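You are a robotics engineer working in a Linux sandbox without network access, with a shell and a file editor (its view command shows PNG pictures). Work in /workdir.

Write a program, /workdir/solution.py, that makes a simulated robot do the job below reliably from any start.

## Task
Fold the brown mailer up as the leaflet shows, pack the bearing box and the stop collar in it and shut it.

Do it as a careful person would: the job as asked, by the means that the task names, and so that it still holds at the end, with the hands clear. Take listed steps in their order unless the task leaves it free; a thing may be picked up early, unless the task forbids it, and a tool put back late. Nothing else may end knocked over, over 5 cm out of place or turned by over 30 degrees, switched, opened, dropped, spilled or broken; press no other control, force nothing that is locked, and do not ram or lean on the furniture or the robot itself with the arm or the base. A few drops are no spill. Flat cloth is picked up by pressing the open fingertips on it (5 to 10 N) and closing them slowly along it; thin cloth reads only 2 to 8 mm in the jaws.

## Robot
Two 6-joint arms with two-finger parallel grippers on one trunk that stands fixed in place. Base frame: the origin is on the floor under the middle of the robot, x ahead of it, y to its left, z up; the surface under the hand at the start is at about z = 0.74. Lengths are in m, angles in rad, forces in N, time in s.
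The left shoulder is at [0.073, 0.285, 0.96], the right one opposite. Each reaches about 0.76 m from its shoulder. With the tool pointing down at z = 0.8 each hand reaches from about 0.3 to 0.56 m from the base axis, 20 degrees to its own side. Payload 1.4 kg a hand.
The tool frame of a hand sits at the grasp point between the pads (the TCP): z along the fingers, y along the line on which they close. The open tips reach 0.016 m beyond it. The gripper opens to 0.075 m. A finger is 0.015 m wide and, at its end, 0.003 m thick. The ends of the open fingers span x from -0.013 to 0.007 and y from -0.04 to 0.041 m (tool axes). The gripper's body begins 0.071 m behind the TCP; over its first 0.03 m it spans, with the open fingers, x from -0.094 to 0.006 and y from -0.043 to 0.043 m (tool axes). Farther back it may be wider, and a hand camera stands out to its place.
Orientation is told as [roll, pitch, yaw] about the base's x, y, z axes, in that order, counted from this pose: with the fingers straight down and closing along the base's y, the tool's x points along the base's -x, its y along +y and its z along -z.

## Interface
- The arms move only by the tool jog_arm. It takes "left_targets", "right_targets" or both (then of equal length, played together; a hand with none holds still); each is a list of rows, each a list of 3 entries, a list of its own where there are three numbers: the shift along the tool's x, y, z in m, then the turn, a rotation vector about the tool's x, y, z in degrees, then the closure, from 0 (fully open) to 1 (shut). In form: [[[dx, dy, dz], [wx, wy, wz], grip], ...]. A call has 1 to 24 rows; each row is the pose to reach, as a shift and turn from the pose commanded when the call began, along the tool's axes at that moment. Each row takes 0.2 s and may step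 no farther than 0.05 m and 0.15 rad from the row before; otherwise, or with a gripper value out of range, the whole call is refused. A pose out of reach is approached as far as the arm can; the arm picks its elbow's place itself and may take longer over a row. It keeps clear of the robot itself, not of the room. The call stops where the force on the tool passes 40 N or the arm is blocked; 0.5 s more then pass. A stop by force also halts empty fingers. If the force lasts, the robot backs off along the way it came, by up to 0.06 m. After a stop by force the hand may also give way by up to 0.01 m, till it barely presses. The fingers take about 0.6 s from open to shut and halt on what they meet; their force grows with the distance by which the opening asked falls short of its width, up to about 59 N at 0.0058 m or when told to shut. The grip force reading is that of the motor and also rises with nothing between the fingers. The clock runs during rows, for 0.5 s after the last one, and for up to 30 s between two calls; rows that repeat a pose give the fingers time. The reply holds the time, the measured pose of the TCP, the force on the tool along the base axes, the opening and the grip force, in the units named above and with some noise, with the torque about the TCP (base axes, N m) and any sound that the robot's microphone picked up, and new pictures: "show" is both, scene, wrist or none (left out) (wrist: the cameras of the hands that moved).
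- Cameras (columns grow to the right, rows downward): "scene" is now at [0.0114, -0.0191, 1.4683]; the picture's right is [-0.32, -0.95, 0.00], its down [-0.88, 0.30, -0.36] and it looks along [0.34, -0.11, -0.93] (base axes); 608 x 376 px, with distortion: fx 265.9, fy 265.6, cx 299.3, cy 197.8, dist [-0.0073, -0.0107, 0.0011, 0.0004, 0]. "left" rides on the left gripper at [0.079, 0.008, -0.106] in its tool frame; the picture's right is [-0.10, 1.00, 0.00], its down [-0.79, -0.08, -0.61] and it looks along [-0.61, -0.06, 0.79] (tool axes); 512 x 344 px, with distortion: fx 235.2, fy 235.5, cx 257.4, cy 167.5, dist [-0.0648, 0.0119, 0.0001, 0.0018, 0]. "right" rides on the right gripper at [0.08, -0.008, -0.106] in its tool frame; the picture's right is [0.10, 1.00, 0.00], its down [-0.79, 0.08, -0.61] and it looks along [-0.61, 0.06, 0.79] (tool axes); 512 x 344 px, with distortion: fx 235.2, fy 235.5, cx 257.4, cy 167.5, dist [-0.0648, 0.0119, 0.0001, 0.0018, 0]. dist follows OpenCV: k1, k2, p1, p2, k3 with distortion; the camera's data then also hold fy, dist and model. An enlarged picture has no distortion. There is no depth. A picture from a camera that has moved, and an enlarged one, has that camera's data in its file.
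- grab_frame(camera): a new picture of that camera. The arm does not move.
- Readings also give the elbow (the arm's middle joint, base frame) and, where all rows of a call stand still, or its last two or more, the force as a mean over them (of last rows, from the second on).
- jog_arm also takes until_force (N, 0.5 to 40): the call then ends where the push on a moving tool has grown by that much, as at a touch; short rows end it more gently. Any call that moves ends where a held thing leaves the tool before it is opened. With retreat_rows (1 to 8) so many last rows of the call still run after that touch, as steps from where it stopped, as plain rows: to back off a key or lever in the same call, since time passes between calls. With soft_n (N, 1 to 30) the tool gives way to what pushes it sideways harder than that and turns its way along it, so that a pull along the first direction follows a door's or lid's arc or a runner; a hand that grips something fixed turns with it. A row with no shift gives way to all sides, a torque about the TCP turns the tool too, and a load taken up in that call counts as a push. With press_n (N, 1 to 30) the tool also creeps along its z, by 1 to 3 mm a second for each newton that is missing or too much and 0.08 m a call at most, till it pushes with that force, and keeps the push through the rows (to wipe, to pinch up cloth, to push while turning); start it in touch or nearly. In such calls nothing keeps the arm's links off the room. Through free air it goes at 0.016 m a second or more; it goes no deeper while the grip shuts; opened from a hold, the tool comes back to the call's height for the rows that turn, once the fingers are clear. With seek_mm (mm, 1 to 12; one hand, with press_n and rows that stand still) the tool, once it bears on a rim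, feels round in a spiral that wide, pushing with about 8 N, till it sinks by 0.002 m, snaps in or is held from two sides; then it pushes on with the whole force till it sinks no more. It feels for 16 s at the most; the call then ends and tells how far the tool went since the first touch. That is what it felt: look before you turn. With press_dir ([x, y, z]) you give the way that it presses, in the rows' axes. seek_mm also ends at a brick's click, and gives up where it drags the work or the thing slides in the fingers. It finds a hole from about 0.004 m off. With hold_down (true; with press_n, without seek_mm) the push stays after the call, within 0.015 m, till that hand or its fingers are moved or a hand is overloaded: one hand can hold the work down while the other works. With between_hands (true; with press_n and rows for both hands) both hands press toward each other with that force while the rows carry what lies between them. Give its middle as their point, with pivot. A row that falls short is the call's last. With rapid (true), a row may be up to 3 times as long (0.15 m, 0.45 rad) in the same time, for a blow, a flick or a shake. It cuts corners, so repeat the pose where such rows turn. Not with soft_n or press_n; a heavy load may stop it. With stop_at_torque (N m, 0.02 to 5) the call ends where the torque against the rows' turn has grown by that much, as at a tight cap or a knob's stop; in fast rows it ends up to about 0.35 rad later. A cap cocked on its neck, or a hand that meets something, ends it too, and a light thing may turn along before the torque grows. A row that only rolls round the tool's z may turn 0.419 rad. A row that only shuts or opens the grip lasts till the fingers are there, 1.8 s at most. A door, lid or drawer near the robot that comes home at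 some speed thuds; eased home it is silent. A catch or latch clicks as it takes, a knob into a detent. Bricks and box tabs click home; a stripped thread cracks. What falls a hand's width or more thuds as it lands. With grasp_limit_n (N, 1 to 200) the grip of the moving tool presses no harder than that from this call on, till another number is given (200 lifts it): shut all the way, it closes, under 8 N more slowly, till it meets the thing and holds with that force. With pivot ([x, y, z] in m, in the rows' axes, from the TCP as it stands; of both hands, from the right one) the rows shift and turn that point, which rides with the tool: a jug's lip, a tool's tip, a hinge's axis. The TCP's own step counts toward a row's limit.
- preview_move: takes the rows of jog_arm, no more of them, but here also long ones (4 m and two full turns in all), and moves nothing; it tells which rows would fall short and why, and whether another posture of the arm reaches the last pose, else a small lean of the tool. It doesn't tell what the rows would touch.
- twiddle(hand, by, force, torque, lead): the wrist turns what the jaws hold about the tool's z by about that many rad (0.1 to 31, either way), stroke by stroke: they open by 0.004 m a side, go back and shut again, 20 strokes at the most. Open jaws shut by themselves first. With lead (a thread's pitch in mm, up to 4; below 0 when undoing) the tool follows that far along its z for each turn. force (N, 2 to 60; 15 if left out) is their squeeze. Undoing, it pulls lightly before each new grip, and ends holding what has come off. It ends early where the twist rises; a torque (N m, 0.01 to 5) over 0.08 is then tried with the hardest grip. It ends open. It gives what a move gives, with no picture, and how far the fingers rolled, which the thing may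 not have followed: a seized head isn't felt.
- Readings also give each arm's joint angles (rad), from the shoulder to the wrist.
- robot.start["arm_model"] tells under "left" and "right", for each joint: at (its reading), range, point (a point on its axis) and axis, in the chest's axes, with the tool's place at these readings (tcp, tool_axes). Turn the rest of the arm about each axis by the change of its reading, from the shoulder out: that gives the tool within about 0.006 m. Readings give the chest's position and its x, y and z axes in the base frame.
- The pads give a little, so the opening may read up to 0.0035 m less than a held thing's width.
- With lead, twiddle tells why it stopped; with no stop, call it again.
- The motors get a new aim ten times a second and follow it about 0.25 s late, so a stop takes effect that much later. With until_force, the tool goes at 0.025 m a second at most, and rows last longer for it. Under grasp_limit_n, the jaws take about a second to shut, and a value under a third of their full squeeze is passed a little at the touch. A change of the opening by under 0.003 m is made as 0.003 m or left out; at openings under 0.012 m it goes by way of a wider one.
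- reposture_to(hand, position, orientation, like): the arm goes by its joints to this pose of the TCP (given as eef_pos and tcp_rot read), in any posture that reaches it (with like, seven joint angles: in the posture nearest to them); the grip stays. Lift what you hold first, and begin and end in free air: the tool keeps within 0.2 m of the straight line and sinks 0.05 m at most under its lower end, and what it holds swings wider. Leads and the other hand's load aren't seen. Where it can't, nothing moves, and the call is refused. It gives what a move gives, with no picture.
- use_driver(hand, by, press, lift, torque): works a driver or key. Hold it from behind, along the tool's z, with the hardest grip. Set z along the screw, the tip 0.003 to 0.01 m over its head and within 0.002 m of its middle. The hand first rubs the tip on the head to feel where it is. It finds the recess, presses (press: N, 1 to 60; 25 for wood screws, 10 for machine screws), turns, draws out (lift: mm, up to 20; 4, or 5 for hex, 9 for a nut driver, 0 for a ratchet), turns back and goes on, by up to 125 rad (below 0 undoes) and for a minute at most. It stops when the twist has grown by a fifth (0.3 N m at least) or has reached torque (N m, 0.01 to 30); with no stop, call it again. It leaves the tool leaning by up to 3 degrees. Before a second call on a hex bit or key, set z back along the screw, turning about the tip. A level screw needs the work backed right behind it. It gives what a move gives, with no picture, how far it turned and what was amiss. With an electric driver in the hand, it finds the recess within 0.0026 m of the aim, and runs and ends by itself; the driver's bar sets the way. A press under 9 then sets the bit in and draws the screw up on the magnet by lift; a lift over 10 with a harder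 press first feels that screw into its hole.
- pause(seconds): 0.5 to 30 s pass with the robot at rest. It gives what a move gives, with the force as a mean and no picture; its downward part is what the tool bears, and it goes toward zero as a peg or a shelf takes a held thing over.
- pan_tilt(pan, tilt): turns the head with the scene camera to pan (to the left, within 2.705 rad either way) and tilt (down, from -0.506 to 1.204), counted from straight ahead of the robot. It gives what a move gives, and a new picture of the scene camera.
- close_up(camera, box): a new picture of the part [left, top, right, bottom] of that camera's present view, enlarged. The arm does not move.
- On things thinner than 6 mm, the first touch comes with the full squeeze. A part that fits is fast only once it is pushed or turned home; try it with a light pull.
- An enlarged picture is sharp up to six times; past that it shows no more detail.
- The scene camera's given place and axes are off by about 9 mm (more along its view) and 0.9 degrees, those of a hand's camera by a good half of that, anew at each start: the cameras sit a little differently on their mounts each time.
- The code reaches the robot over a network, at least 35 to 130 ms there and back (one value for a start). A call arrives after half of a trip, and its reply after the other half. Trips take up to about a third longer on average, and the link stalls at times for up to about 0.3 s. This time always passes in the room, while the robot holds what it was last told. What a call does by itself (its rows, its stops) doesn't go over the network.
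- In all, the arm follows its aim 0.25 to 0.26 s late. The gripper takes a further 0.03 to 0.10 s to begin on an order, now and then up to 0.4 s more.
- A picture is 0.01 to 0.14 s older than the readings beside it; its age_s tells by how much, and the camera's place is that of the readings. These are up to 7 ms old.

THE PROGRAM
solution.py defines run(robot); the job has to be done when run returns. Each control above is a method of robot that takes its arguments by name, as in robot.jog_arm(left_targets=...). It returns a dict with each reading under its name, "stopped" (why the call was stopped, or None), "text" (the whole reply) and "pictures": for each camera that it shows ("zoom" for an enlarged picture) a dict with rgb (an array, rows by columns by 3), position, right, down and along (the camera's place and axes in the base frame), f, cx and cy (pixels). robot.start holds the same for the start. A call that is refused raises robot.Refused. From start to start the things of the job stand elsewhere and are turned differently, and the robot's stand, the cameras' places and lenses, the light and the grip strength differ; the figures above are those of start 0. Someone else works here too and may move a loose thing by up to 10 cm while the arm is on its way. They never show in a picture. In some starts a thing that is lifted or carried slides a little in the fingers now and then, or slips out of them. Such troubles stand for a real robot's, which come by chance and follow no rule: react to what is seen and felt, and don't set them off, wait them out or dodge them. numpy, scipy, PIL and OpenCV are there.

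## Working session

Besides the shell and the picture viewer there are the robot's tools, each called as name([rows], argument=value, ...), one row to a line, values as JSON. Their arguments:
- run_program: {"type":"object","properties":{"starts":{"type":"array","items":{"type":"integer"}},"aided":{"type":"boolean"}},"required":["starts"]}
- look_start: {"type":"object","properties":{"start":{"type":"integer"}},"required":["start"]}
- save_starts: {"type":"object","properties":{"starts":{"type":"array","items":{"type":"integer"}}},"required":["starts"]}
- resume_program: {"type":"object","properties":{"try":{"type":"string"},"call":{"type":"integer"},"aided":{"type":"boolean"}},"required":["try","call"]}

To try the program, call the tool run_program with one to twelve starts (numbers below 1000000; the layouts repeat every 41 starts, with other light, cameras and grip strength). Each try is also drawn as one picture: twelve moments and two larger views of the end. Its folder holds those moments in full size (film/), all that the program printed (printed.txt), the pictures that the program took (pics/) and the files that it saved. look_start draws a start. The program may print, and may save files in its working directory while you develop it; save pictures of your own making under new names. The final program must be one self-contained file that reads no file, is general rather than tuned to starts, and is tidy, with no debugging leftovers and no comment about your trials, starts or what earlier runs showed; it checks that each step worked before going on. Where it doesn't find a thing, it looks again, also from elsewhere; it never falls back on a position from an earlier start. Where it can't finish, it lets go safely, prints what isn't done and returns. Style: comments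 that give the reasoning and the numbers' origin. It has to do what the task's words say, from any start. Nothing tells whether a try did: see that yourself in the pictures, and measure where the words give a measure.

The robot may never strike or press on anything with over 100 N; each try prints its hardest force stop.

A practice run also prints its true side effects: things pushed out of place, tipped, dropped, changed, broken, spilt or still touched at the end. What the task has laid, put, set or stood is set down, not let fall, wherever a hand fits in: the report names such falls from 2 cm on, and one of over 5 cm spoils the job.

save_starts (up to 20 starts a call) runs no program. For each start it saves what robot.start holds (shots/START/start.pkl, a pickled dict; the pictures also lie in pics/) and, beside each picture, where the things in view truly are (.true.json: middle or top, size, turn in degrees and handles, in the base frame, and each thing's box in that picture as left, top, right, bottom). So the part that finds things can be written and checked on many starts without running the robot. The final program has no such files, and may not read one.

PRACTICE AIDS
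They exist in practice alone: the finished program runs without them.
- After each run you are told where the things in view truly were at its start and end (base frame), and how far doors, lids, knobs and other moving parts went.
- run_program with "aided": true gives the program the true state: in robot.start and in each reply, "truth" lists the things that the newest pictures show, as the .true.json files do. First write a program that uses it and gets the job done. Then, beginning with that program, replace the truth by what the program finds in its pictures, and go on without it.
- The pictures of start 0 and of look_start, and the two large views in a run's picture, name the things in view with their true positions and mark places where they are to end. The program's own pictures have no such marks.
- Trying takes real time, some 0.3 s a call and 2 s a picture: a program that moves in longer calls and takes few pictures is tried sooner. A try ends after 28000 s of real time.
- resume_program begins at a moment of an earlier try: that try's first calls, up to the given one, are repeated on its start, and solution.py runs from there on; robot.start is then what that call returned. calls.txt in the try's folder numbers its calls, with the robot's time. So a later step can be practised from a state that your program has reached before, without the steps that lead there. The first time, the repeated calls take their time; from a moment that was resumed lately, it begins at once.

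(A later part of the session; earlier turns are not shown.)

View /workdir/runs/083_start4/film.png

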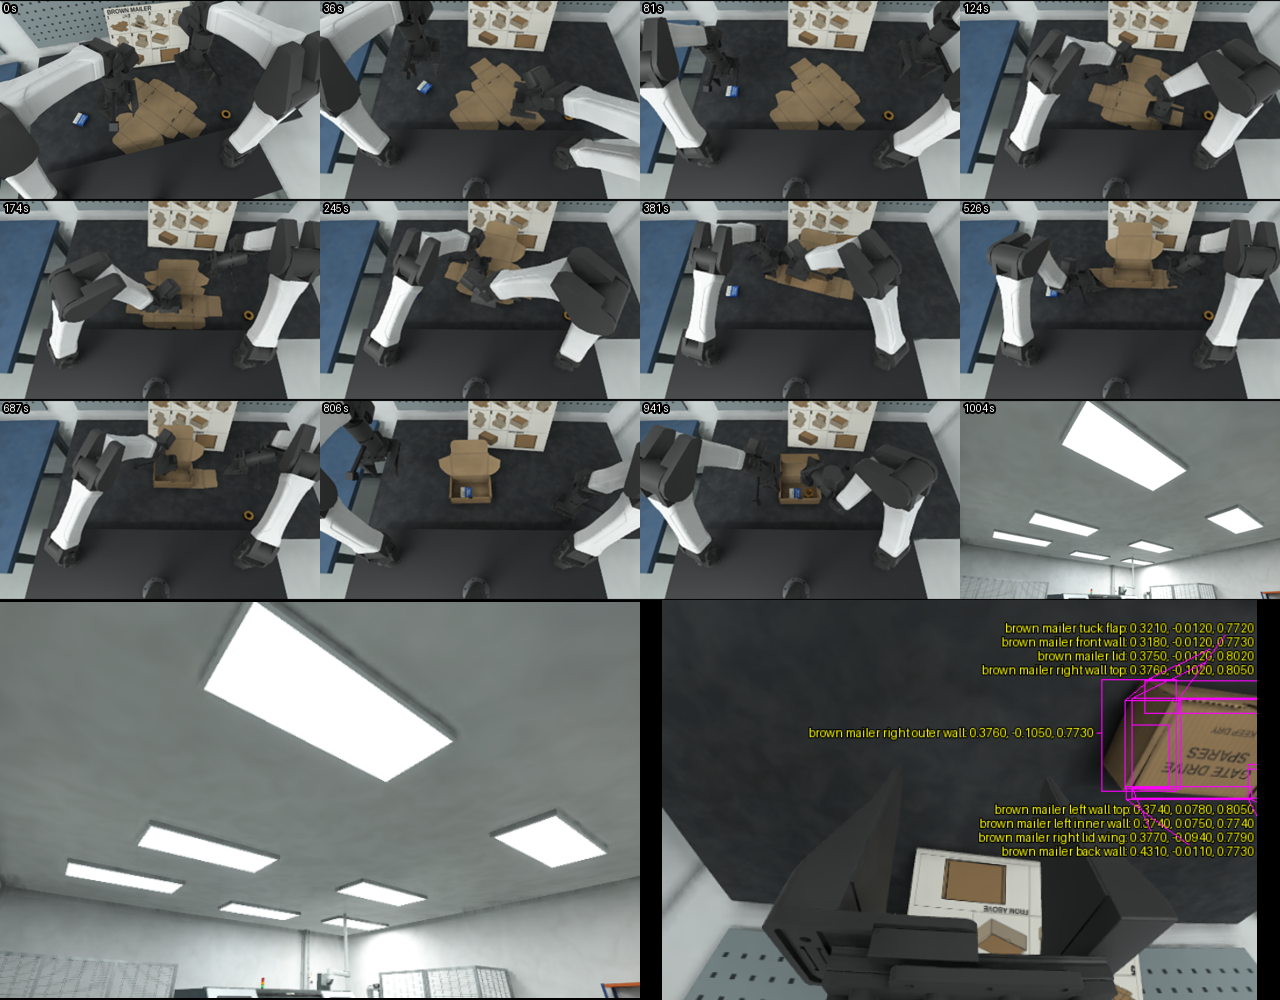

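```bash
cd /workdir
cp -r src /tmp/src_083; cat src/g_job.py src/f_rig.py
```

```text
from f_rig import *  #DEV


# ---------------------------------------------------------------- finding things

# Lean, roll and height of the hand for the calibration views: between them they move every joint.
SIGHTS = (((10, -10, 0), 110), ((35, 0, 20), 75), ((15, -20, 85), 100), ((20, -15, -40), 90))


class Job:
    """What is known of the mailer and the goods, and the looks and touches that all steps share."""

    def __init__(self, robot):
        self.rig = Rig(robot)
        self.place, self.angles = None, {}
        self.items = goods()

    def resting(self, hand):
        """Up and to the side, out of the scene camera's view of the mailer."""
        return Way.at((0, np.clip(self.place[1], -110, 110), AHEAD), (-300 * SIDE[hand], 340, 210), (0, 0, 0), OPENING)

    def rest(self, *hands):
        hands = hands or tuple(SIDE)
        self.rig.go({hand: self.resting(hand) for hand in hands})
        for hand in sorted(self.rig.unsure & set(hands)):
            self.rig.confirm(hand)
        self.rig.resting |= set(hands)

    def stand_aside(self):
        """Takes both hands out of the view of the whole bench, and gives a picture of it."""
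        self.rig.go({hand: [Way.at((0, 0, AHEAD), (-420 * s, 340, 215), (0, -10, 0), OPENING),
                            Way.at((0, 0, AHEAD), (-600 * s, 240, 220), (20 * s, -10, 40 * s), OPENING)]
                     for hand, s in SIDE.items()})
        return self.rig.scene_picture()

    def survey(self):
        """Finds the flat blank and calibrates on it, anew if it has not lain still meanwhile."""
        rig = self.rig
        for _ in range(3):
            picture = self.stand_aside()
            self.place, share = match_mailer(picture, {}, vec(400, -50), 300, np.arange(-180, 180, 4))
            log('blank', self.place, round(share, 2))
            if share < 0.4:
                continue
            rig.bench = Bench(picture, self.place)
            enough = self.calibrate()
            picture = self.stand_aside()
            self.locate()
            shift = self.place - rig.calibration.place
            if enough and np.linalg.norm(shift[:2]) < 5 and abs(wrap(shift[2])) < 1.5:
                rig.bench = Bench(picture, self.place)
                return
        raise Failed('the flat mailer could not be found and measured')

    def calibrate(self):
        """Shows the blank to all cameras; tells whether each hand got at least three good views."""
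        rig = self.rig
        rig.calibration.begin(self.place)
        enough = rig.calibration.add(rig.close_up(np.vstack(footprint(self.place, {}))))
        spots = block((-90, -45, 0, 45, 90), range(-40, 161, 20), (0,))
        for hand in SIDE:
            s = -SIDE[hand]
            for lap, ((lean_x, lean_y, roll), height) in enumerate(SIGHTS * 2):
                if lap >= len(SIGHTS):
                    rig.calibration.review()
                    if rig.calibration.views(hand) >= 4:
                        break
                lean = (s * lean_x, lean_y, s * roll)
                sight = attitude(*lean) @ (-73, 0, 122)     # from the middle of the view to the fingertips
                ways = [Way.at((*spot[:2], AHEAD), (height + 5 * lap * (lap >= len(SIGHTS))) * sight / sight[2], lean, OPENING)
                        for spot in apply(on_table(self.place), spots)]
                room = rig.room(hand, np.array([way.pose for way in ways]))
                cost = np.hypot(2 * spots[:, 0], spots[:, 1] - 70) + [abs(way.point[0] - 400) for way in ways]
                if room.max() > 12:
                    rig.go({hand: ways[np.where(room > 12, cost, np.inf).argmin()]}, settle=2)
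                    rig.calibration.add(rig.hand_picture(hand))
            enough &= rig.calibration.views(hand) >= 3
            self.rest(hand)
        self.place = rig.calibration.place
        log('calibrated', round(rig.calibration.cost), self.place, *(a.errors[:6].round(1) for a in rig.arms.values()))
        return enough

    def locate(self, *names):
        """Measures the mailer's place and the named folds in an enlarged scene picture."""
        rig = self.rig
        for _ in range(3):
            corners = np.vstack(footprint(self.place, self.angles))
            picture = rig.close_up(np.vstack([corners + shift for shift in block((-15, 15), (-15, 15), (0,))]))
            camera, brown = inverse(picture.pose), warmth(cv2.GaussianBlur(picture.rgb, (0, 0), 1)) > BROWN
            seen = picture.hidden == 0

            def model(x):
                angles = {**self.angles, **dict(zip(names, x[3:]))}
                return [{name: camera @ on_table(x[:3]) @ T for name, T in panel_poses(angles).items()}]

            def overlap(x):
                cover = card_cover(picture, model(x)[0]) > 0
                return np.sum(cover & brown & seen) / max(np.sum((cover | brown) & seen), 1)

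            def fitted(x):
                fit = EdgeFit([picture], model, x, [15, 15, 5] + [20] * len(names), (20, 14, 9, 5, 3, 2))
                log('locate', names, fit.x.round(1), 'moved', (fit.x[:3] - self.place).round(1), fit.count(), round(fit.share(), 2), 'iou', round(overlap(fit.x), 3), self.true())
                return fit.x

            x = fitted(np.r_[self.place, [self.angles.get(name, 0) for name in names]])
            # Edges are sought only near the model, so a fold that stands quite otherwise is found by its area.
            for k in range(3, len(x)):
                other = max((np.r_[x[:k], fold, x[k + 1:]] for fold in range(-30, 111, 10)), key=overlap)
                if overlap(other) > overlap(x) + 0.004:
                    x = max(x, fitted(other), key=overlap)
            self.picture = picture  #DEV
            if overlap(x) > 0.75:
                self.place = x[:3]
                self.angles.update(zip(names, x[3:]))
                return
            yaws = self.place[2] + np.arange(-44, 45, 4)
            self.place, _ = match_mailer(rig.scene_picture(), self.angles, self.place[:2], 140, yaws)
            log('searched', self.place, _)
        raise Failed('the mailer does not look as it should')

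    def see(self, item, picture, around=None, floor=0):
        """Looks for the item in a picture and notes its place; tells whether it was found."""
        spot = item.spot(picture, self.rig.bench, around)
        if spot is None:
            return False
        if picture is self.rig.overview:
            picture = self.rig.close_up(block((-65, 65), (-65, 65), (0,)) + (*spot, TABLE))
        ends = np.array([picture.pose[:3, 3], (*spot, TABLE + 10)])
        frames = {name: on_table(self.place) @ T for name, T in panel_poses(self.angles).items()}
        screens = [apply(T, RINGS[name]) for name, T in frames.items() if apply(inverse(T), ends)[:, 2].prod() < 0]
        picture.hide(screens, max(5, int(picture.focal[0] / 130)))
        place = item.fit(picture, spot, floor)
        if place is not None:
            item.place = place
        return place is not None

    def find(self, item):
        """Looks for the item over the whole bench, then with the hand cameras where the robot hides it."""
        rig = self.rig
        if self.see(item, self.stand_aside()):
            return
        for out, roll in ((470, 70), (180, -60), (330, 0), (150, 75)):
            for hand, s in SIDE.items():
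                rig.go({hand: Way.at((0, 0, AHEAD), (-out * s, 330, 200), (0, 0, -roll * s), OPENING)}, settle=1)
                found = self.see(item, rig.hand_picture(hand))
                self.rest(hand)
                if found:
                    return
        raise Failed(f'the {item.name} cannot be found')

    def way(self, hand, point, lean, width=0, finger=0, force=(0, 0, 0)):
        """A waypoint in the mailer frame, written for the right hand and mirrored for the left."""
        s = -SIDE[hand]
        flip = vec(s, 1, 1)
        return Way.at(self.place, flip * point, vec(s, 1, s) * lean, width, s * finger, flip * force)

    def tip(self, hand):
        """Where the hand's point is, in the coordinates of way()."""
        return apply(inverse(on_table(self.place)), self.rig.point(hand)) * (-SIDE[hand], 1, 1)

    def touch(self, hand, way, height=70):
        """Comes down on a waypoint. Joint friction keeps the hand up to 5 mm above its aim."""
        self.rig.go({hand: [way.raised(height), way.raised(12)]})
        self.rig.go({hand: way.raised(-7)}, step=7, settle=1)

    def hold(self, hand, spot, lean=(25, 0, 90), width=OPENING, force=20, height=70):
        way = self.way(hand, (*spot, CARD), lean, width)
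        self.touch(hand, way, height)
        self.rig.go({hand: self.rig.here(hand, force * unit(0.6 * way.pose[:3, 2] - UP))}, step=14, settle=1)
        self.st('hold', hand)

    def let_go(self, hand, shift=(0, 0, 60)):
        here = self.rig.here(hand)
        shift = turn(2, self.place[2]) @ (vec(-SIDE[hand], 1, 1) * shift)
        self.rig.go({hand: [here, here.but(here.point + shift)]}, step=25)

    def peel(self, hand, edge, heading, to, lean=0, opening=OPENING):
        rig, edge, out = self.rig, vec(*edge, 0), vec(cos(heading), sin(heading), 0)
        inner = -1 if heading < -45 else 1
        level = rot(lean * out) @ attitude(0, 0, heading + 90 * (1 - inner))
        middle = edge + (4 - opening / 2) * out + (CARD / 2 + 6 * abs(sin(lean))) * UP
        down = self.way(hand, middle, attitude_of(rot(-2.5 * np.cross(out, UP)) @ level), opening)
        side = -SIDE[hand] * inner
        hinge, press = np.cross(-side * down.pose[:3, 1], UP), unit(0.4 * down.pose[:3, 2] - UP)
        self.touch(hand, down)
        self.cop('touch', hand)
        for _ in range(2):
            rig.go({hand: rig.here(hand, 26 * press, side * opening / 4)}, step=14, settle=2)
            self.cop('down', hand)
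        rig.gripping.add(hand)
        rig.go({hand: rig.way[hand].but(width=opening - 4)}, settle=4, grasp_limit_n=9)
        self.cop('closed', hand)
        width = rig.width(hand)
        pivot = Way.of(rig.tool(hand), width, side * width / 2)
        rig.play([{hand: pivot.turned(tilt * hinge).but(force=(26 - 4 * tilt / to) * press)}
                  for tilt in (-1, -0.5, 0, 0.5, 1, 1.5, 2, 3, *np.linspace(4, to, 10))])
        self.cop('tilted', hand)
        held = rig.width(hand) > opening - 19
        rig.gripping.discard(hand)
        rig.play([{hand: rig.way[hand].but(force=force * press, width=opening)} for force in (20, 16, 12, 8, 4)], grasp_limit_n=200)
        rig.go({hand: [rig.here(hand).raised(8), down.raised(60)]}, step=25)
        if not held:
            raise Missed('the finger did not catch the edge of the card')

    def snap(self, tag, half=170, centre=(0, 0, 40)):  #DEV
        p = self.rig.close_up(apply(on_table(self.place), block((-half, half), (-half * .6, half * .6), (0,)) + centre))  #DEV
        cv2.imwrite(f'{self.rig.calls:03d}_{tag}.png', p.rgb[..., ::-1].astype(np.uint8))  #DEV
    #DEV<
    def true(self):
        T=self.rig.truth; ab=lambda n:''.join(w[0] for w in n.split()).upper() if ' ' in n else n
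        if 'brown mailer' not in T: return ''
        m=T['brown mailer']
        return '| '+' '.join(f"{ab(n)}={T[n]['now']:.0f}" for n in sorted(self.rig.fresh) if 'now' in T[n] and abs(T[n]['now'])>0.6)+f" M{[round(1000*c) for c in m['centre']]} {m['yaw']}"+(f" tilt {m['tilt']}" if m['tilt'] else '')
    def cop(self,tag,hand):
        if isinstance(self.rig,Rehearsal): return
        rig=self.rig; T=rig.tool(hand); F=T[:3,:3].T@rig.load(hand); M=T[:3,:3].T@np.array(rig.reply[hand+'_moment'])*1000; G=inverse(on_table(self.place))@T; w=rig.width(hand)
        log(rig.calls,tag,'cop %.0f'%((M[0]+16*F[1])/F[2]) if abs(F[2])>2 else '','F',F.round(1),'tips',*(apply(G,(0,k*w/2,16)).round(1) for k in (1,-1)),'w%.1f'%w,'g',rig.reply[hand+'_gripper_force'],self.true())
    def st(self,tag,*hands):
        if isinstance(self.rig,Rehearsal): return
        rig=self.rig; F=inverse(on_table(self.place))
        log(rig.calls,f"{rig.reply['t']:.0f}s",tag,*(f"{h[0]} {apply(F,rig.point(h)).round(1)} e{(F[:3,:3]@(rig.point(h)-rig.way[h].point)).round(0)} F{(F[:3,:3]@rig.load(h)).round(1)} w{rig.width(h):.1f}" for h in hands or SIDE),self.true())
    def save(self,tag=''):
        j=copy(self); j.rig=copy(self.rig); r=j.rig; r.robot=None; r.reply={k:v for k,v in r.reply.items() if k!='pictures'}; r.pictures=[]
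        r.calibration=copy(r.calibration); r.calibration.sights=[]; r.calibration.mounts={}
        pickle.dump(j,open(f'state_{r.calls}.pkl','wb')); log('SAVED',r.calls,tag,f"{r.reply['t']:.0f}s")
    @classmethod
    def restore(cls,robot,run,n):
        j=pickle.load(open(f'/workdir/runs/{run}/state_{n}.pkl','rb')); j.__class__=cls; j.rig.robot=robot; return j
    #DEV>
from e_bench import *  #DEV
import pickle  #DEV


# ---------------------------------------------------------------- moving and looking

# Moves are written in a frame that lies on the bench, mostly the mailer's. AHEAD is the
# frame of a mailer that squarely faces the robot: x to the robot's right, y away from it.
AHEAD = -90.0
UPRIGHT = turn(2, -AHEAD) @ TOOL_DOWN      # fingers down, closing along x, camera toward -y


def attitude(lean_x, lean_y, roll):
    """An upright hand, rolled about the vertical and then leant over toward +x and +y."""
    return rot((-lean_y, lean_x, 0)) @ turn(2, roll) @ UPRIGHT


def attitude_of(R):
    back = -R[:, 2]
    lean = back[:2] * np.degrees(np.arccos(np.clip(back[2], -1, 1))) / (np.linalg.norm(back[:2]) + 1e-9)
    camera = rot((-lean[1], lean[0], 0)).T @ R[:, 0]
    return vec(*lean, np.degrees(np.arctan2(camera[0], -camera[1])))


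class Way:
    """A waypoint in the base frame, kept as numbers that may be interpolated.

    point is where the tip of one finger's pad (finger = 1 or -1, along the tool's y) or the
    middle between both tips (0) is to be, and force is what it is to exert there."""

    def __init__(self, numbers):
        self.numbers = numbers
        self.point, self.force = numbers[0:3], numbers[3:6]
        self.width, self.offset = numbers[9], vec(0, numbers[10], TIP)
        R = turn(2, AHEAD) @ attitude(*numbers[6:9])
        self.pose = pose(R, self.point - R @ self.offset)

    @staticmethod
    def at(place, point, lean, width=0, finger=0, force=(0, 0, 0)):
        """From a point, lean (x, y, roll) and force given in the frame at place."""
        frame, extra = on_table(place), wrap(place[2] - AHEAD)
        lean = turn(2, extra) @ vec(*lean) + extra * UP
        return Way(np.r_[apply(frame, point), frame[:3, :3] @ force, lean, width, finger * width / 2])

    @staticmethod
    def of(T, width, side=0, force=(0, 0, 0)):
        """From a pose of the tool in the base frame, with the point side mm along the tool's y."""
        return Way(np.r_[apply(T, (0, side, TIP)), force, attitude_of(turn(2, -AHEAD) @ T[:3, :3]), width, side])

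    def turned(self, by):
        """Turned about its point by a rotation vector in the base frame."""
        numbers = self.numbers.copy()
        numbers[6:9] = attitude_of(turn(2, -AHEAD) @ rot(by) @ self.pose[:3, :3])
        return Way(numbers)

    def raised(self, height):
        return self.but(self.point + height * UP)

    def toward(self, other, share):
        return Way(self.numbers + share * (other.numbers - self.numbers))

    def but(self, point=None, force=None, width=None):
        numbers = self.numbers.copy()
        for part, value in ((slice(0, 3), point), (slice(3, 6), force)):
            if value is not None:
                numbers[part] = value
        if width is not None:
            numbers[9:] = width, numbers[10] * width / max(self.width, 1e-6)
        return Way(numbers)


class Rig:
    """The robot, with moves through true waypoints and pictures with true poses."""

    def __init__(self, robot):
        self.robot, self.reply = robot, robot.start
        self.arms = {hand: Arm(hand) for hand in SIDE}
        self.calibration = Calibration(self.arms)
        self.commanded, self.way = {}, {}
        self.gripping, self.unsure, self.resting = set(), set(), set()
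        self.overview = self.bench = None
        self.clicks, self.gains = 0, {}
        self.calls, self.truth = 0, {}  #DEV
        for hand in SIDE:
            self.take_pose(hand)

    def call(self, name, **arguments):
        self.calls += 1  #DEV
        try:
            reply = getattr(self.robot, name)(**arguments)
        except self.robot.Refused as refusal:
            for hand in SIDE:
                self.take_pose(hand)
                self.unsure.add(hand)
            raise Missed(f'{name} was refused: {refusal}') from refusal
        if 'left_joint angles' in reply:
            self.reply = reply
        self.clicks += sum(line.count('click') for line in reply['text'].splitlines() if line.startswith('heard'))
        self.note(name, reply)  #DEV
        return reply

    def joints(self, hand):
        return self.arms[hand].joints(self.reply)

    def width(self, hand):
        return 1000 * self.reply[hand + '_grip_width']

    def load(self, hand):
        """Force on the tool along the base axes."""
        return np.array(self.reply.get(hand + '_mean force', self.reply[hand + '_contact_force']), float)

    def tool(self, hand):
        return self.arms[hand].true_pose(self.joints(hand), load=self.load(hand), at=self.way[hand].offset)

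    def here(self, hand, force=(0, 0, 0), side=None):
        """A waypoint where the hand has truly come to rest: its force is then the only one."""
        way = self.way[hand]
        return Way.of(self.tool(hand), way.width, way.offset[1] if side is None else side, force)

    def point(self, hand):
        """Where the point of the present waypoint has truly got to."""
        return apply(self.tool(hand), self.way[hand].offset)

    def take_pose(self, hand):
        """Goes on from where the arm stands, as the robot does after a stop."""
        T, old = self.arms[hand].true_pose(self.joints(hand)), self.way.get(hand)
        self.commanded[hand] = self.arms[hand].chain(self.joints(hand))[0]
        self.way[hand] = Way.of(T, old.width, old.offset[1]) if old else Way.of(T, self.width(hand))

    def aim(self, hand, way):
        return self.arms[hand].aim(way.pose, way.point, way.force)

    def go(self, paths, step=45, settle=0, **options):
        """Plays {hand: waypoints} together, step mm in each row of 0.2 s."""
        paths = {hand: path if isinstance(path, list) else [path] for hand, path in paths.items()}
        rows, now = [], {hand: self.way[hand] for hand in paths}
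        for i in range(max(map(len, paths.values()))):
            goal = {hand: path[min(i, len(path) - 1)] for hand, path in paths.items()}
            count = 1
            for hand in paths:
                before = self.aim(hand, now[hand]) if rows else self.commanded[hand]
                change = as_nudge(inverse(before) @ self.aim(hand, goal[hand]))
                # 8 degrees keep a row within the 0.15 rad that it may turn
                count = max(count, np.linalg.norm(change[:3]) / step, np.linalg.norm(change[3:]) / 8)
                if goal[hand].force.any():      # the jaws act sooner than the arm, so in touch they go slowly
                    count = max(count, abs(goal[hand].width - now[hand].width) / 4)
            count = int(np.ceil(count - 0.01))
            rows += [{hand: now[hand].toward(goal[hand], (k + 1) / count) for hand in paths} for k in range(count)]
            now = goal
        self.play(rows + rows[-1:] * settle, **options)

    def play(self, rows, **options):
        """Sends rows of waypoints, split where one would step too far, 24 to a call."""
        hands, steps = list(rows[0]), []
        self.resting -= set(hands)
        before = {hand: self.commanded[hand] for hand in hands}
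        for row in rows:
            change = {hand: as_nudge(inverse(before[hand]) @ self.aim(hand, row[hand])) for hand in hands}
            count = int(max(max(np.linalg.norm(c[:3]) / 49, np.linalg.norm(c[3:]) / 8.5) for c in change.values())) + 1
            steps += [(row, {hand: before[hand] @ nudge(change[hand] * (k + 1) / count) for hand in hands})
                      for k in range(count)]
            before = steps[-1][1]
        self.check(rows)  #DEV
        for first in range(0, len(steps), 24):
            chunk, targets = steps[first:first + 24], {}
            for hand in hands:
                shifts = [as_nudge(inverse(self.commanded[hand]) @ poses[hand]) for _, poses in chunk]
                targets[hand + '_targets'] = [
                    [(shift[:3] / 1000).tolist(), shift[3:].tolist(),
                     1.0 if hand in self.gripping else float(np.clip(1 - row[hand].width / OPENING, 0, 1))]
                    for shift, (row, _) in zip(shifts, chunk)]
                self.way[hand], self.commanded[hand] = chunk[-1][0][hand], chunk[-1][1][hand]
            reply = self.call('jog_arm', **targets, **options)
            short = [hand for hand in hands if f'{hand} hand out of reach' in reply['text']]
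            if reply['stopped'] or short:
                for hand in SIDE if reply['stopped'] else short:
                    self.take_pose(hand)
                    self.unsure.add(hand)
                raise Missed(reply['stopped'] or 'a pose was out of reach')

    def confirm(self, hand):
        """An arm settles for a moment after a stop, so its aim is known anew only by an absolute move."""
        T = self.commanded[hand]
        try:
            self.call('reposture_to', hand=hand, position=(T[:3, 3] / 1000).tolist(),
                      orientation=Rotation.from_matrix(T[:3, :3] @ TOOL_DOWN).as_euler('xyz').tolist(),
                      like=list(self.reply[hand + '_joint angles']))
            self.unsure.discard(hand)
        except Missed:
            pass

    def gap(self, points):
        """How far points stay from the robot's body and from the leaflet."""
        return np.minimum(box_gap(points, BODY), self.bench.leaflet_gap(points))

    def room(self, hand, poses, width=OPENING):
        """Clearance of the hand in each pose from shelf, leaflet and joint limits (3 mm to the degree)."""
        arm = self.arms[hand]
        points = np.concatenate([apply(poses, hand_points(width)), arm.wrist_motor(poses)], -2)
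        return np.minimum(self.gap(points).min(-1), 3 * arm.margin(poses))

    def room_along(self, hand, ways):
        return self.room(hand, np.array([way.pose for way in ways])).min()

    def picture(self, data, hand=None):
        """A picture with its true pose and the robot's own parts marked."""
        camera = hand or 'scene'
        if camera not in self.gains:    # taken from its first view, which is a whole one
            self.gains[camera] = white_balance(data['rgb'])
        picture = Picture(data, self.gains[camera])
        picture.arm = self.arms.get(hand)
        if hand:
            picture.joints = self.joints(hand)
            picture.mount = inverse(picture.arm.chain(picture.joints)[0]) @ picture.told
        picture.pose = self.calibration.camera(picture)
        solids = [SHELF]
        for name, arm in self.arms.items():
            solids += arm.solids(self.joints(name), self.width(name))
        picture.hide(solids, 6 if hand else int(picture.focal[0] / 130))
        self.pictures = getattr(self, 'pictures', [])[-3:] + [picture]  #DEV
        return picture

    def hand_picture(self, hand):
        return self.picture(self.call('grab_frame', camera=hand)['pictures'][hand], hand)

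    def scene_picture(self):
        """The head looks straight ahead and as far down as it can, and is never moved again."""
        self.overview = self.picture(self.call('pan_tilt', pan=0.0, tilt=1.2)['pictures']['scene'])
        return self.overview

    def close_up(self, points):
        """An enlarged part of the scene camera's view that holds these points."""
        pixels = self.overview.project(points)
        middle, half = (pixels.max(0) + pixels.min(0)) / 2, (pixels.max(0) - pixels.min(0)) / 2 + 6
        size = vec(*self.overview.size[::-1]) - 1
        half = np.minimum(max(half / size) * size, size / 2)
        middle = np.clip(middle, half, size - half)
        box = [int(round(v)) for v in (*(middle - half), *(middle + half))]
        return self.picture(self.call('close_up', camera='scene', box=box)['pictures']['zoom'])
    #DEV<
    def note(self, name, reply):
        for t in reply.get('truth') or []: self.truth[t['name'].replace('brown mailer ','')]=t
        self.fresh=[t['name'].replace('brown mailer ','') for t in reply.get('truth') or []]
        if reply.get('stopped'): log('STOP',self.calls,reply['stopped'])
        for line in reply['text'].splitlines():
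            if line and not line.startswith(('t:','left_','right_','chest','head','truth','{','[')) and not any(k in line for k in('stops so far','stopped in row','picture','joints allow','taken','cx and cy')) and len(line)<400: log('  >',self.calls,line)
    def check(self, rows):
        for hand in rows[0]:
            m=min(self.arms[hand].margin(r[hand].pose) for r in rows)
            if m<2: log('REACH',self.calls+1,hand,round(m,1),*[self.arms[hand].solve(r[hand].pose)[0].round() for r in rows if self.arms[hand].margin(r[hand].pose)==m][:1])
        import sys; sys.path.insert(0,'/workdir'); from plan import handpts,cKDTree
        worst={}
        for r in rows:
            W={**self.way,**r}; P={h:apply(W[h].pose,handpts(int(round(W[h].width/5)*5))) for h in SIDE}
            d={'hands':cKDTree(P['left'][::2]).query(P['right'][::2],distance_upper_bound=40)[0].min()-8}
            for h in r:
                far=np.linalg.norm(P[h]-apply(W[h].pose,TIP*UP),axis=1)>55
                d['table '+h]=P[h][far,2].min()-TABLE+5; d['body '+h]=box_gap(P[h],BODY).min()+8
            for k,v in d.items(): worst[k]=min(worst.get(k,99),v)
        bad={k:round(v) for k,v in worst.items() if v<14}
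        if bad: log('NEAR',self.calls+1,bad)
    #DEV>


class Rehearsal(Rig):
    """Stands in for the rig and only notes where a step would take the hands."""

    def __init__(self, rig):
        self.way, self.noted = dict(rig.way), {hand: [] for hand in SIDE}
        self.gripping, self.clicks = set(), 0

    def go(self, paths, **_):
        for hand, path in paths.items():
            self.noted[hand] += path if isinstance(path, list) else [path]
            self.way[hand] = self.noted[hand][-1]

    def play(self, rows, **_):
        for row in rows:
            self.go(row)

    def tool(self, hand):
        return self.way[hand].pose

    def width(self, hand):
        return self.way[hand].width

    def load(self, hand):
        return -self.way[hand].force
```

```bash
cd /workdir; cat lg; for s in 8 9; do echo "=== $s"; grep -E "calibrated|^plan|room|touch|down|closed|tilted|MISSED|REACH|DONE|out of reach" runs/083_start$s/log.txt | grep -v '^plan' | tr -s ' ' | sed 's/\[ /[/g; s/ \]/]/g; s/\. / /g; s/\.\]/]/g' | cut -c1-170 | tail -42; done
```

```text
#!/bin/bash
# lg RUN_START from_pattern [n]: log from the last match of the pattern
f=/workdir/runs/$1/log.txt; n=$(grep -n -E "$2" $f | tail -1 | cut -d: -f1); tail -n +${n:-1} $f | tr -s ' ' | sed 's/\[ /[/g; s/ \]/]/g; s/\. / /g; s/\.\]/]/g' | sed -E 's/ [A-Za-z]+=-?[012]\b//g; s/ ([LR][IO]W|[LR]WT)=(8[6-9]|9[0-3])//g' | grep -v -E "${X:-^NOTHING}" | head -${3:-40} | cut -c1-${W:-200}
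=== 8
room ('lift_back', 'left') 31
65 touch cop 46 F [0.1 -0.8 -2.6] tips [-135.8 189.5 3.9] [-61.1 189.3 7.9] w74.8 g 0.2 | M[348, -40, 742] -75.0
66 down cop 44 F [-11.2 -7.8 -16.4] tips [-129.2 194.7 -1.3] [-55.1 193 2.8] w74.2 g 0.0 | M[348, -39, 742] -75.0
67 down cop 27 F [-10.4 -5.2 -20.9] tips [-129.9 193.3 -2.4] [-55.8 190.2 0] w74.2 g 0.0 | M[348, -39, 742] -75.0
68 closed cop 4 F [-10.2 -2.6 -21] tips [-131.4 192.4 -3] [-59.2 189.4 -1.7] w72.2 g 6.1 | M[347, -39, 742] -75.0
69 tilted cop -11 F [-5.1 7.3 -16.8] tips [-84 193.7 11.8] [-62.6 192.2 1.2] w23.9 g 0.1 | M[347, -36, 742] -74.0
MISSED lift_back the finger did not catch the edge of the card
NOT DONE ('lift_back', 'left') {'back': 0} | M[347, -36, 742] -74.0
room ('lift_back', 'left') 36
76 touch cop 44 F [-0.7 -0.5 -3.5] tips [-136.5 190.4 1.8] [-61.6 190.3 6] w75.0 g 0.0 | M[347, -36, 742] -74.0
77 down cop 30 F [-9.9 -7.2 -16.7] tips [-130.1 194.7 -3.5] [-55.9 193.7 1.3] w74.4 g 0.0 | M[347, -36, 742] -74.0
78 down cop -2 F [-9.8 -4 -21] tips [-131.2 193.4 -4.5] [-56.9 192.1 -0.7] w74.4 g 0.1 | M[347, -36, 742] -74.0
79 closed cop -14 F [-10.2 -2.5 -20.8] tips [-132.5 193.3 -4.8] [-59.4 192.2 -1.5] w73.2 g 10.3 | M[347, -36, 742] -74.0
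80 tilted cop -27 F [-6.2 10.5 -16.6] tips [-117.9 195.4 30.3] [-59.5 193.8 0.7] w65.5 g 5.8 | LLW=38 M[347, -36, 742] -74.0
DONE ('lift_back', 'left') {'back': 51} | LLW=21 lid=1 TF=-1 M[347, -34, 741] -73.0
make room -55 [450 30 -88] 24
room ('lift_front', 'left') 30
113 touch cop -35 F [-1 1.1 -5.9] tips [-54.8 -44.4 8] [-54.3 -118.9 3.7] w74.6 g 0.0 | BW=41 LLW=21 M[444, 31, 742] -90.0
114 down cop -28 F [-6.5 7.1 -16.6] tips [-49.1 -49.9 2] [-48 -123.9 1.3] w74.0 g 0.1 | BW=41 LLW=21 M[439, 32, 742] -89.0
115 down cop -2 F [-6 3.7 -21.9] tips [-50.1 -51.5 0.3] [-48.8 -125.5 0.3] w74.0 g 0.0 | BW=41 LLW=21 M[439, 32, 742] -89.0
116 closed cop 7 F [-7 4 -19.8] tips [-49.5 -58.6 0.5] [-48.5 -114.5 0.6] w55.9 g 5.7 | BW=41 LLW=21 M[437, 32, 741] -89.0
117 tilted cop -3 F [-5 -3.8 -14.3] tips [-49.8 -63.9 1.8] [-49.8 -63.9 1.8] w0.0 g 43.6 | BW=41 LLW=21 M[431, 31, 741] -88.0
MISSED lift_front the finger did not catch the edge of the card
NOT DONE ('lift_front', 'left') {'front': 0, 'back': 40} | LLW=21 M[431, 31, 741] -88.0
make room 16 [450 30 -88] 33
room ('lift_front', 'left') 34
135 touch cop -40 F [-0.7 0.4 -5.3] tips [-55.1 -44 7.7] [-54.6 -118.9 3.6] w75.0 g 0.1 | BW=41 LLW=21 M[449, 24, 742] -90.0
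136 down cop -34 F [-6.5 6.9 -18.3] tips [-49.1 -46.9 1.9] [-48.1 -121.3 0.7] w74.4 g 0.0 | BW=41 LLW=21 M[445, 26, 742] -89.0
137 down cop 10 F [-6.7 2.8 -22] tips [-49.7 -49.6 0.1] [-48.4 -124 0.4] w74.4 g 0.0 | BW=41 LLW=21 M[445, 26, 742] -89.0
138 closed cop -0 F [-7.1 4.2 -20.7] tips [-49.4 -55.4 0.1] [-48.4 -112.9 0.2] w57.5 g 3.2 | BW=41 LLW=21 M[443, 25, 742] -89.0
139 tilted cop 2 F [-3.6 -7.1 -15.2] tips [-50.8 -66.8 1.5] [-50.8 -66.8 1.5] w0.0 g 10.6 | BW=41 LLW=21 M[437, 25, 742] -88.0
MISSED lift_front the finger did not catch the edge of the card
NOT DONE ('lift_front', 'left') {'front': 0, 'back': 39} | LLW=21 M[438, 24, 741] -89.0
make room 23 [450 30 -88] 33
room ('lift_front', 'left') 32
156 touch cop -31 F [-0.8 0.3 -5.3] tips [-54.4 -44.1 8.1] [-53.6 -119 4] w75.0 g 0.1 | BW=41 LLW=21 M[447, 27, 742] -88.0
157 down cop -21 F [-7 6 -17.2] tips [-48 -50.9 1.4] [-47 -125.3 1] w74.4 g 0.2 | BW=41 LLW=21 M[442, 28, 742] -87.0
158 down cop 28 F [-6.8 1.3 -21] tips [-49 -53 -0.4] [-47.7 -127.9 0.7] w74.9 g 0.0 | BW=41 LLW=21 M[442, 28, 741] -87.0
159 closed cop 1 F [-6.8 3.4 -20.6] tips [-48.2 -57.6 0.5] [-47.3 -114.8 0.8] w57.2 g 2.5 | BW=41 LLW=21 M[440, 27, 742] -87.0
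160 tilted cop 3 F [-3 -7.1 -16.2] tips [-50.8 -69 1.7] [-50.8 -69 1.7] w0.0 g 43.5 | BW=41 LLW=21 M[433, 26, 742] -86.0
MISSED lift_front the finger did not catch the edge of the card
NOT DONE ('lift_front', 'left') {'front': 0, 'back': 39} | LLW=21 M[434, 26, 741] -86.0
=== 9
calibrated 21 [340.99 14.42 -95.43] [0.3 0.5 0.9 -0.3 0.8 -1.4] [-0.4 0.6 0.9 2.1 -1.5 0.7]
30 63s down l [-236.9 80.5 7.4] e[2 2 3] F[-0.4 0.9 0.9] w75.0 | M[342, 16, 741] -96.0
41 80s down r [201.8 138 8.2] e[-1 2 4] F[-0 0.4 0.3] w75.0 | M[342, 16, 741] -96.0
room ('lift_back', 'right') 24
52 touch cop -43 F [-0.9 -0.4 -3.8] tips [64.8 189.3 8.2] [139.6 189.2 4.8] w74.9 g 0.1 | M[342, 16, 741] -96.0
53 down cop -7 F [-10.1 3.6 -20.7] tips [61.7 191.9 6.4] [136.1 191.8 3.2] w74.5 g 0.0 | M[342, 16, 742] -96.0
54 down cop -3 F [-9.7 2.5 -23.8] tips [61.3 190.8 5.8] [135.8 190.7 2.7] w74.5 g 0.1 | M[342, 16, 742] -96.0
55 closed cop 15 F [-9.1 0.8 -22.5] tips [64.1 189.6 4.2] [136.7 189.6 1.8] w72.6 g 5.3 | M[342, 15, 742] -96.0
56 tilted cop 31 F [-6.1 -12.2 -19] tips [67.2 190.9 8.3] [121.9 190.9 37.6] w62.1 g 5.8 | RLW=37 M[342, 15, 742] -96.0
DONE ('lift_back', 'right') {'back': 54} | RLW=21 M[350, 12, 741] -92.0
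make room -30 [460 -45 -106] 31
room ('lift_front', 'right') 26
89 touch cop 39 F [-1.1 -0.2 -7.8] tips [52.3 -120.3 3.2] [52.8 -45.5 7] w74.9 g 0.2 | BW=42 RLW=21 M[452, -40, 742] -106.0
90 down cop -15 F [-6.1 -2.6 -22] tips [50.4 -122.4 1.9] [50.3 -47.7 4.6] w74.7 g 0.1 | BW=42 RLW=21 M[452, -40, 741] -106.0
91 down cop -23 F [-6 -0.8 -24.3] tips [51.2 -123.2 1.3] [51.3 -48.6 3.5] w74.7 g 0.0 | BW=42 RLW=21 M[452, -40, 741] -106.0
92 closed cop -34 F [-5.7 -0.3 -24.1] tips [50.4 -121 1.8] [50.3 -49.9 3.8] w71.1 g 10.6 | BW=42 RLW=21 M[451, -40, 741] -106.0
93 tilted cop -17 F [-4.2 7.9 -17.7] tips [51 -82.1 21] [51 -54.5 6] w31.5 g 0.0 | BW=42 FW=11 RLW=21 M[451, -40, 742] -106.0
MISSED lift_front the finger did not catch the edge of the card
NOT DONE ('lift_front', 'right') {'front': 11, 'back': 40} | FW=11 RLW=21 M[451, -39, 741] -106.0
make room 26 [460 -45 -106] 36
make room 25 [460 -45 -106] 36
room ('lift_front', 'right') 33
122 touch cop 42 F [0.5 -0.3 -7.6] tips [54.3 -119.8 2.7] [54.9 -44.9 6.6] w75.0 g 0.1 | BW=42 FW=9 RLW=21 M[459, -44, 741] -107.0
123 down cop -22 F [-6.4 -2.3 -21.7] tips [51.4 -121.8 1.5] [51.5 -47.1 4.1] w74.7 g 0.1 | BW=42 FW=9 RLW=21 M[459, -44, 741] -107.0
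124 down cop -22 F [-6.6 -1.4 -24.5] tips [51.3 -122.1 1.7] [51.4 -47.5 4.1] w74.7 g 0.1 | BW=42 FW=9 RLW=21 M[459, -44, 741] -107.0
125 closed cop -25 F [-6.2 -1.4 -22.6] tips [51.6 -119.6 1.7] [51.7 -48.4 4] w71.2 g 7.9 | BW=42 FW=9 RLW=21 M[458, -44, 742] -107.0
126 tilted cop -38 F [-6.2 14.6 -25.3] tips [52 -105.6 40.1] [52.4 -52 8.4] w62.3 g 3.3 | BW=42 FW=43 lid=-1 RLW=21 M[459, -44, 741] -107.0
 > 132 left hand out of reach, approached as far as the arm can: row 8 (row 8: the arm would meet the other arm; short by 0.009 m and 0.017 rad)
MISSED lift_front a pose was out of reach
 > 133 right hand out of reach, approached as far as the arm can: row 4 (row 4: the arm would meet the other arm; short by 0.023 m and 0.0 rad)
NOT DONE ('lift_front', 'right') {'front': 16, 'back': 40} | FW=17 RLW=21 M[448, -33, 741] -105.0
make room 23 [460 -30 -106] 36
room ('lift_front', 'right') 38
150 touch cop 36 F [-0.9 0.2 -7.7] tips [54.3 -120.3 2.9] [54.8 -45.4 6.8] w75.0 g 0.0 | BW=42 FW=17 RLW=21 M[463, -27, 741] -106.0
151 down cop -1 F [-7 -3.8 -21.8] tips [50.8 -120.7 2.1] [50.8 -46.1 5.2] w74.7 g 0.1 | BW=42 FW=17 RLW=21 M[463, -27, 741] -106.0
152 down cop -10 F [-7.8 -2.5 -24.6] tips [50.3 -121.3 2.3] [50.1 -46.7 5.2] w74.7 g 0.0 | BW=42 FW=17 RLW=21 M[463, -27, 741] -106.0
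153 closed cop -20 F [-6.1 -1.9 -23.8] tips [52.3 -117.8 1.7] [52.2 -49.9 4.2] w68.0 g 10.0 | BW=42 FW=17 RLW=21 M[462, -27, 742] -106.0
154 tilted cop -41 F [-4.7 11.4 -16.4] tips [52.5 -105.9 37] [52.3 -53.5 6.5] w60.6 g 5.4 | BW=42 FW=51 lid=-1 RLW=21 M[462, -27, 741] -106.0
 > 160 left hand out of reach, approached as far as the arm can: row 8 (row 8: the arm would meet the other arm; short by 0.004 m and 0.017 rad)
MISSED lift_front a pose was out of reach
 > 161 right hand out of reach, approached as far as the arm can: row 4 (row 4: the arm would meet the other arm; short by 0.023 m and 0.0 rad)
NOT DONE ('lift_front', 'right') {'front': 20, 'back': 40} | FW=21 RLW=21 M[452, -19, 741] -104.0
```

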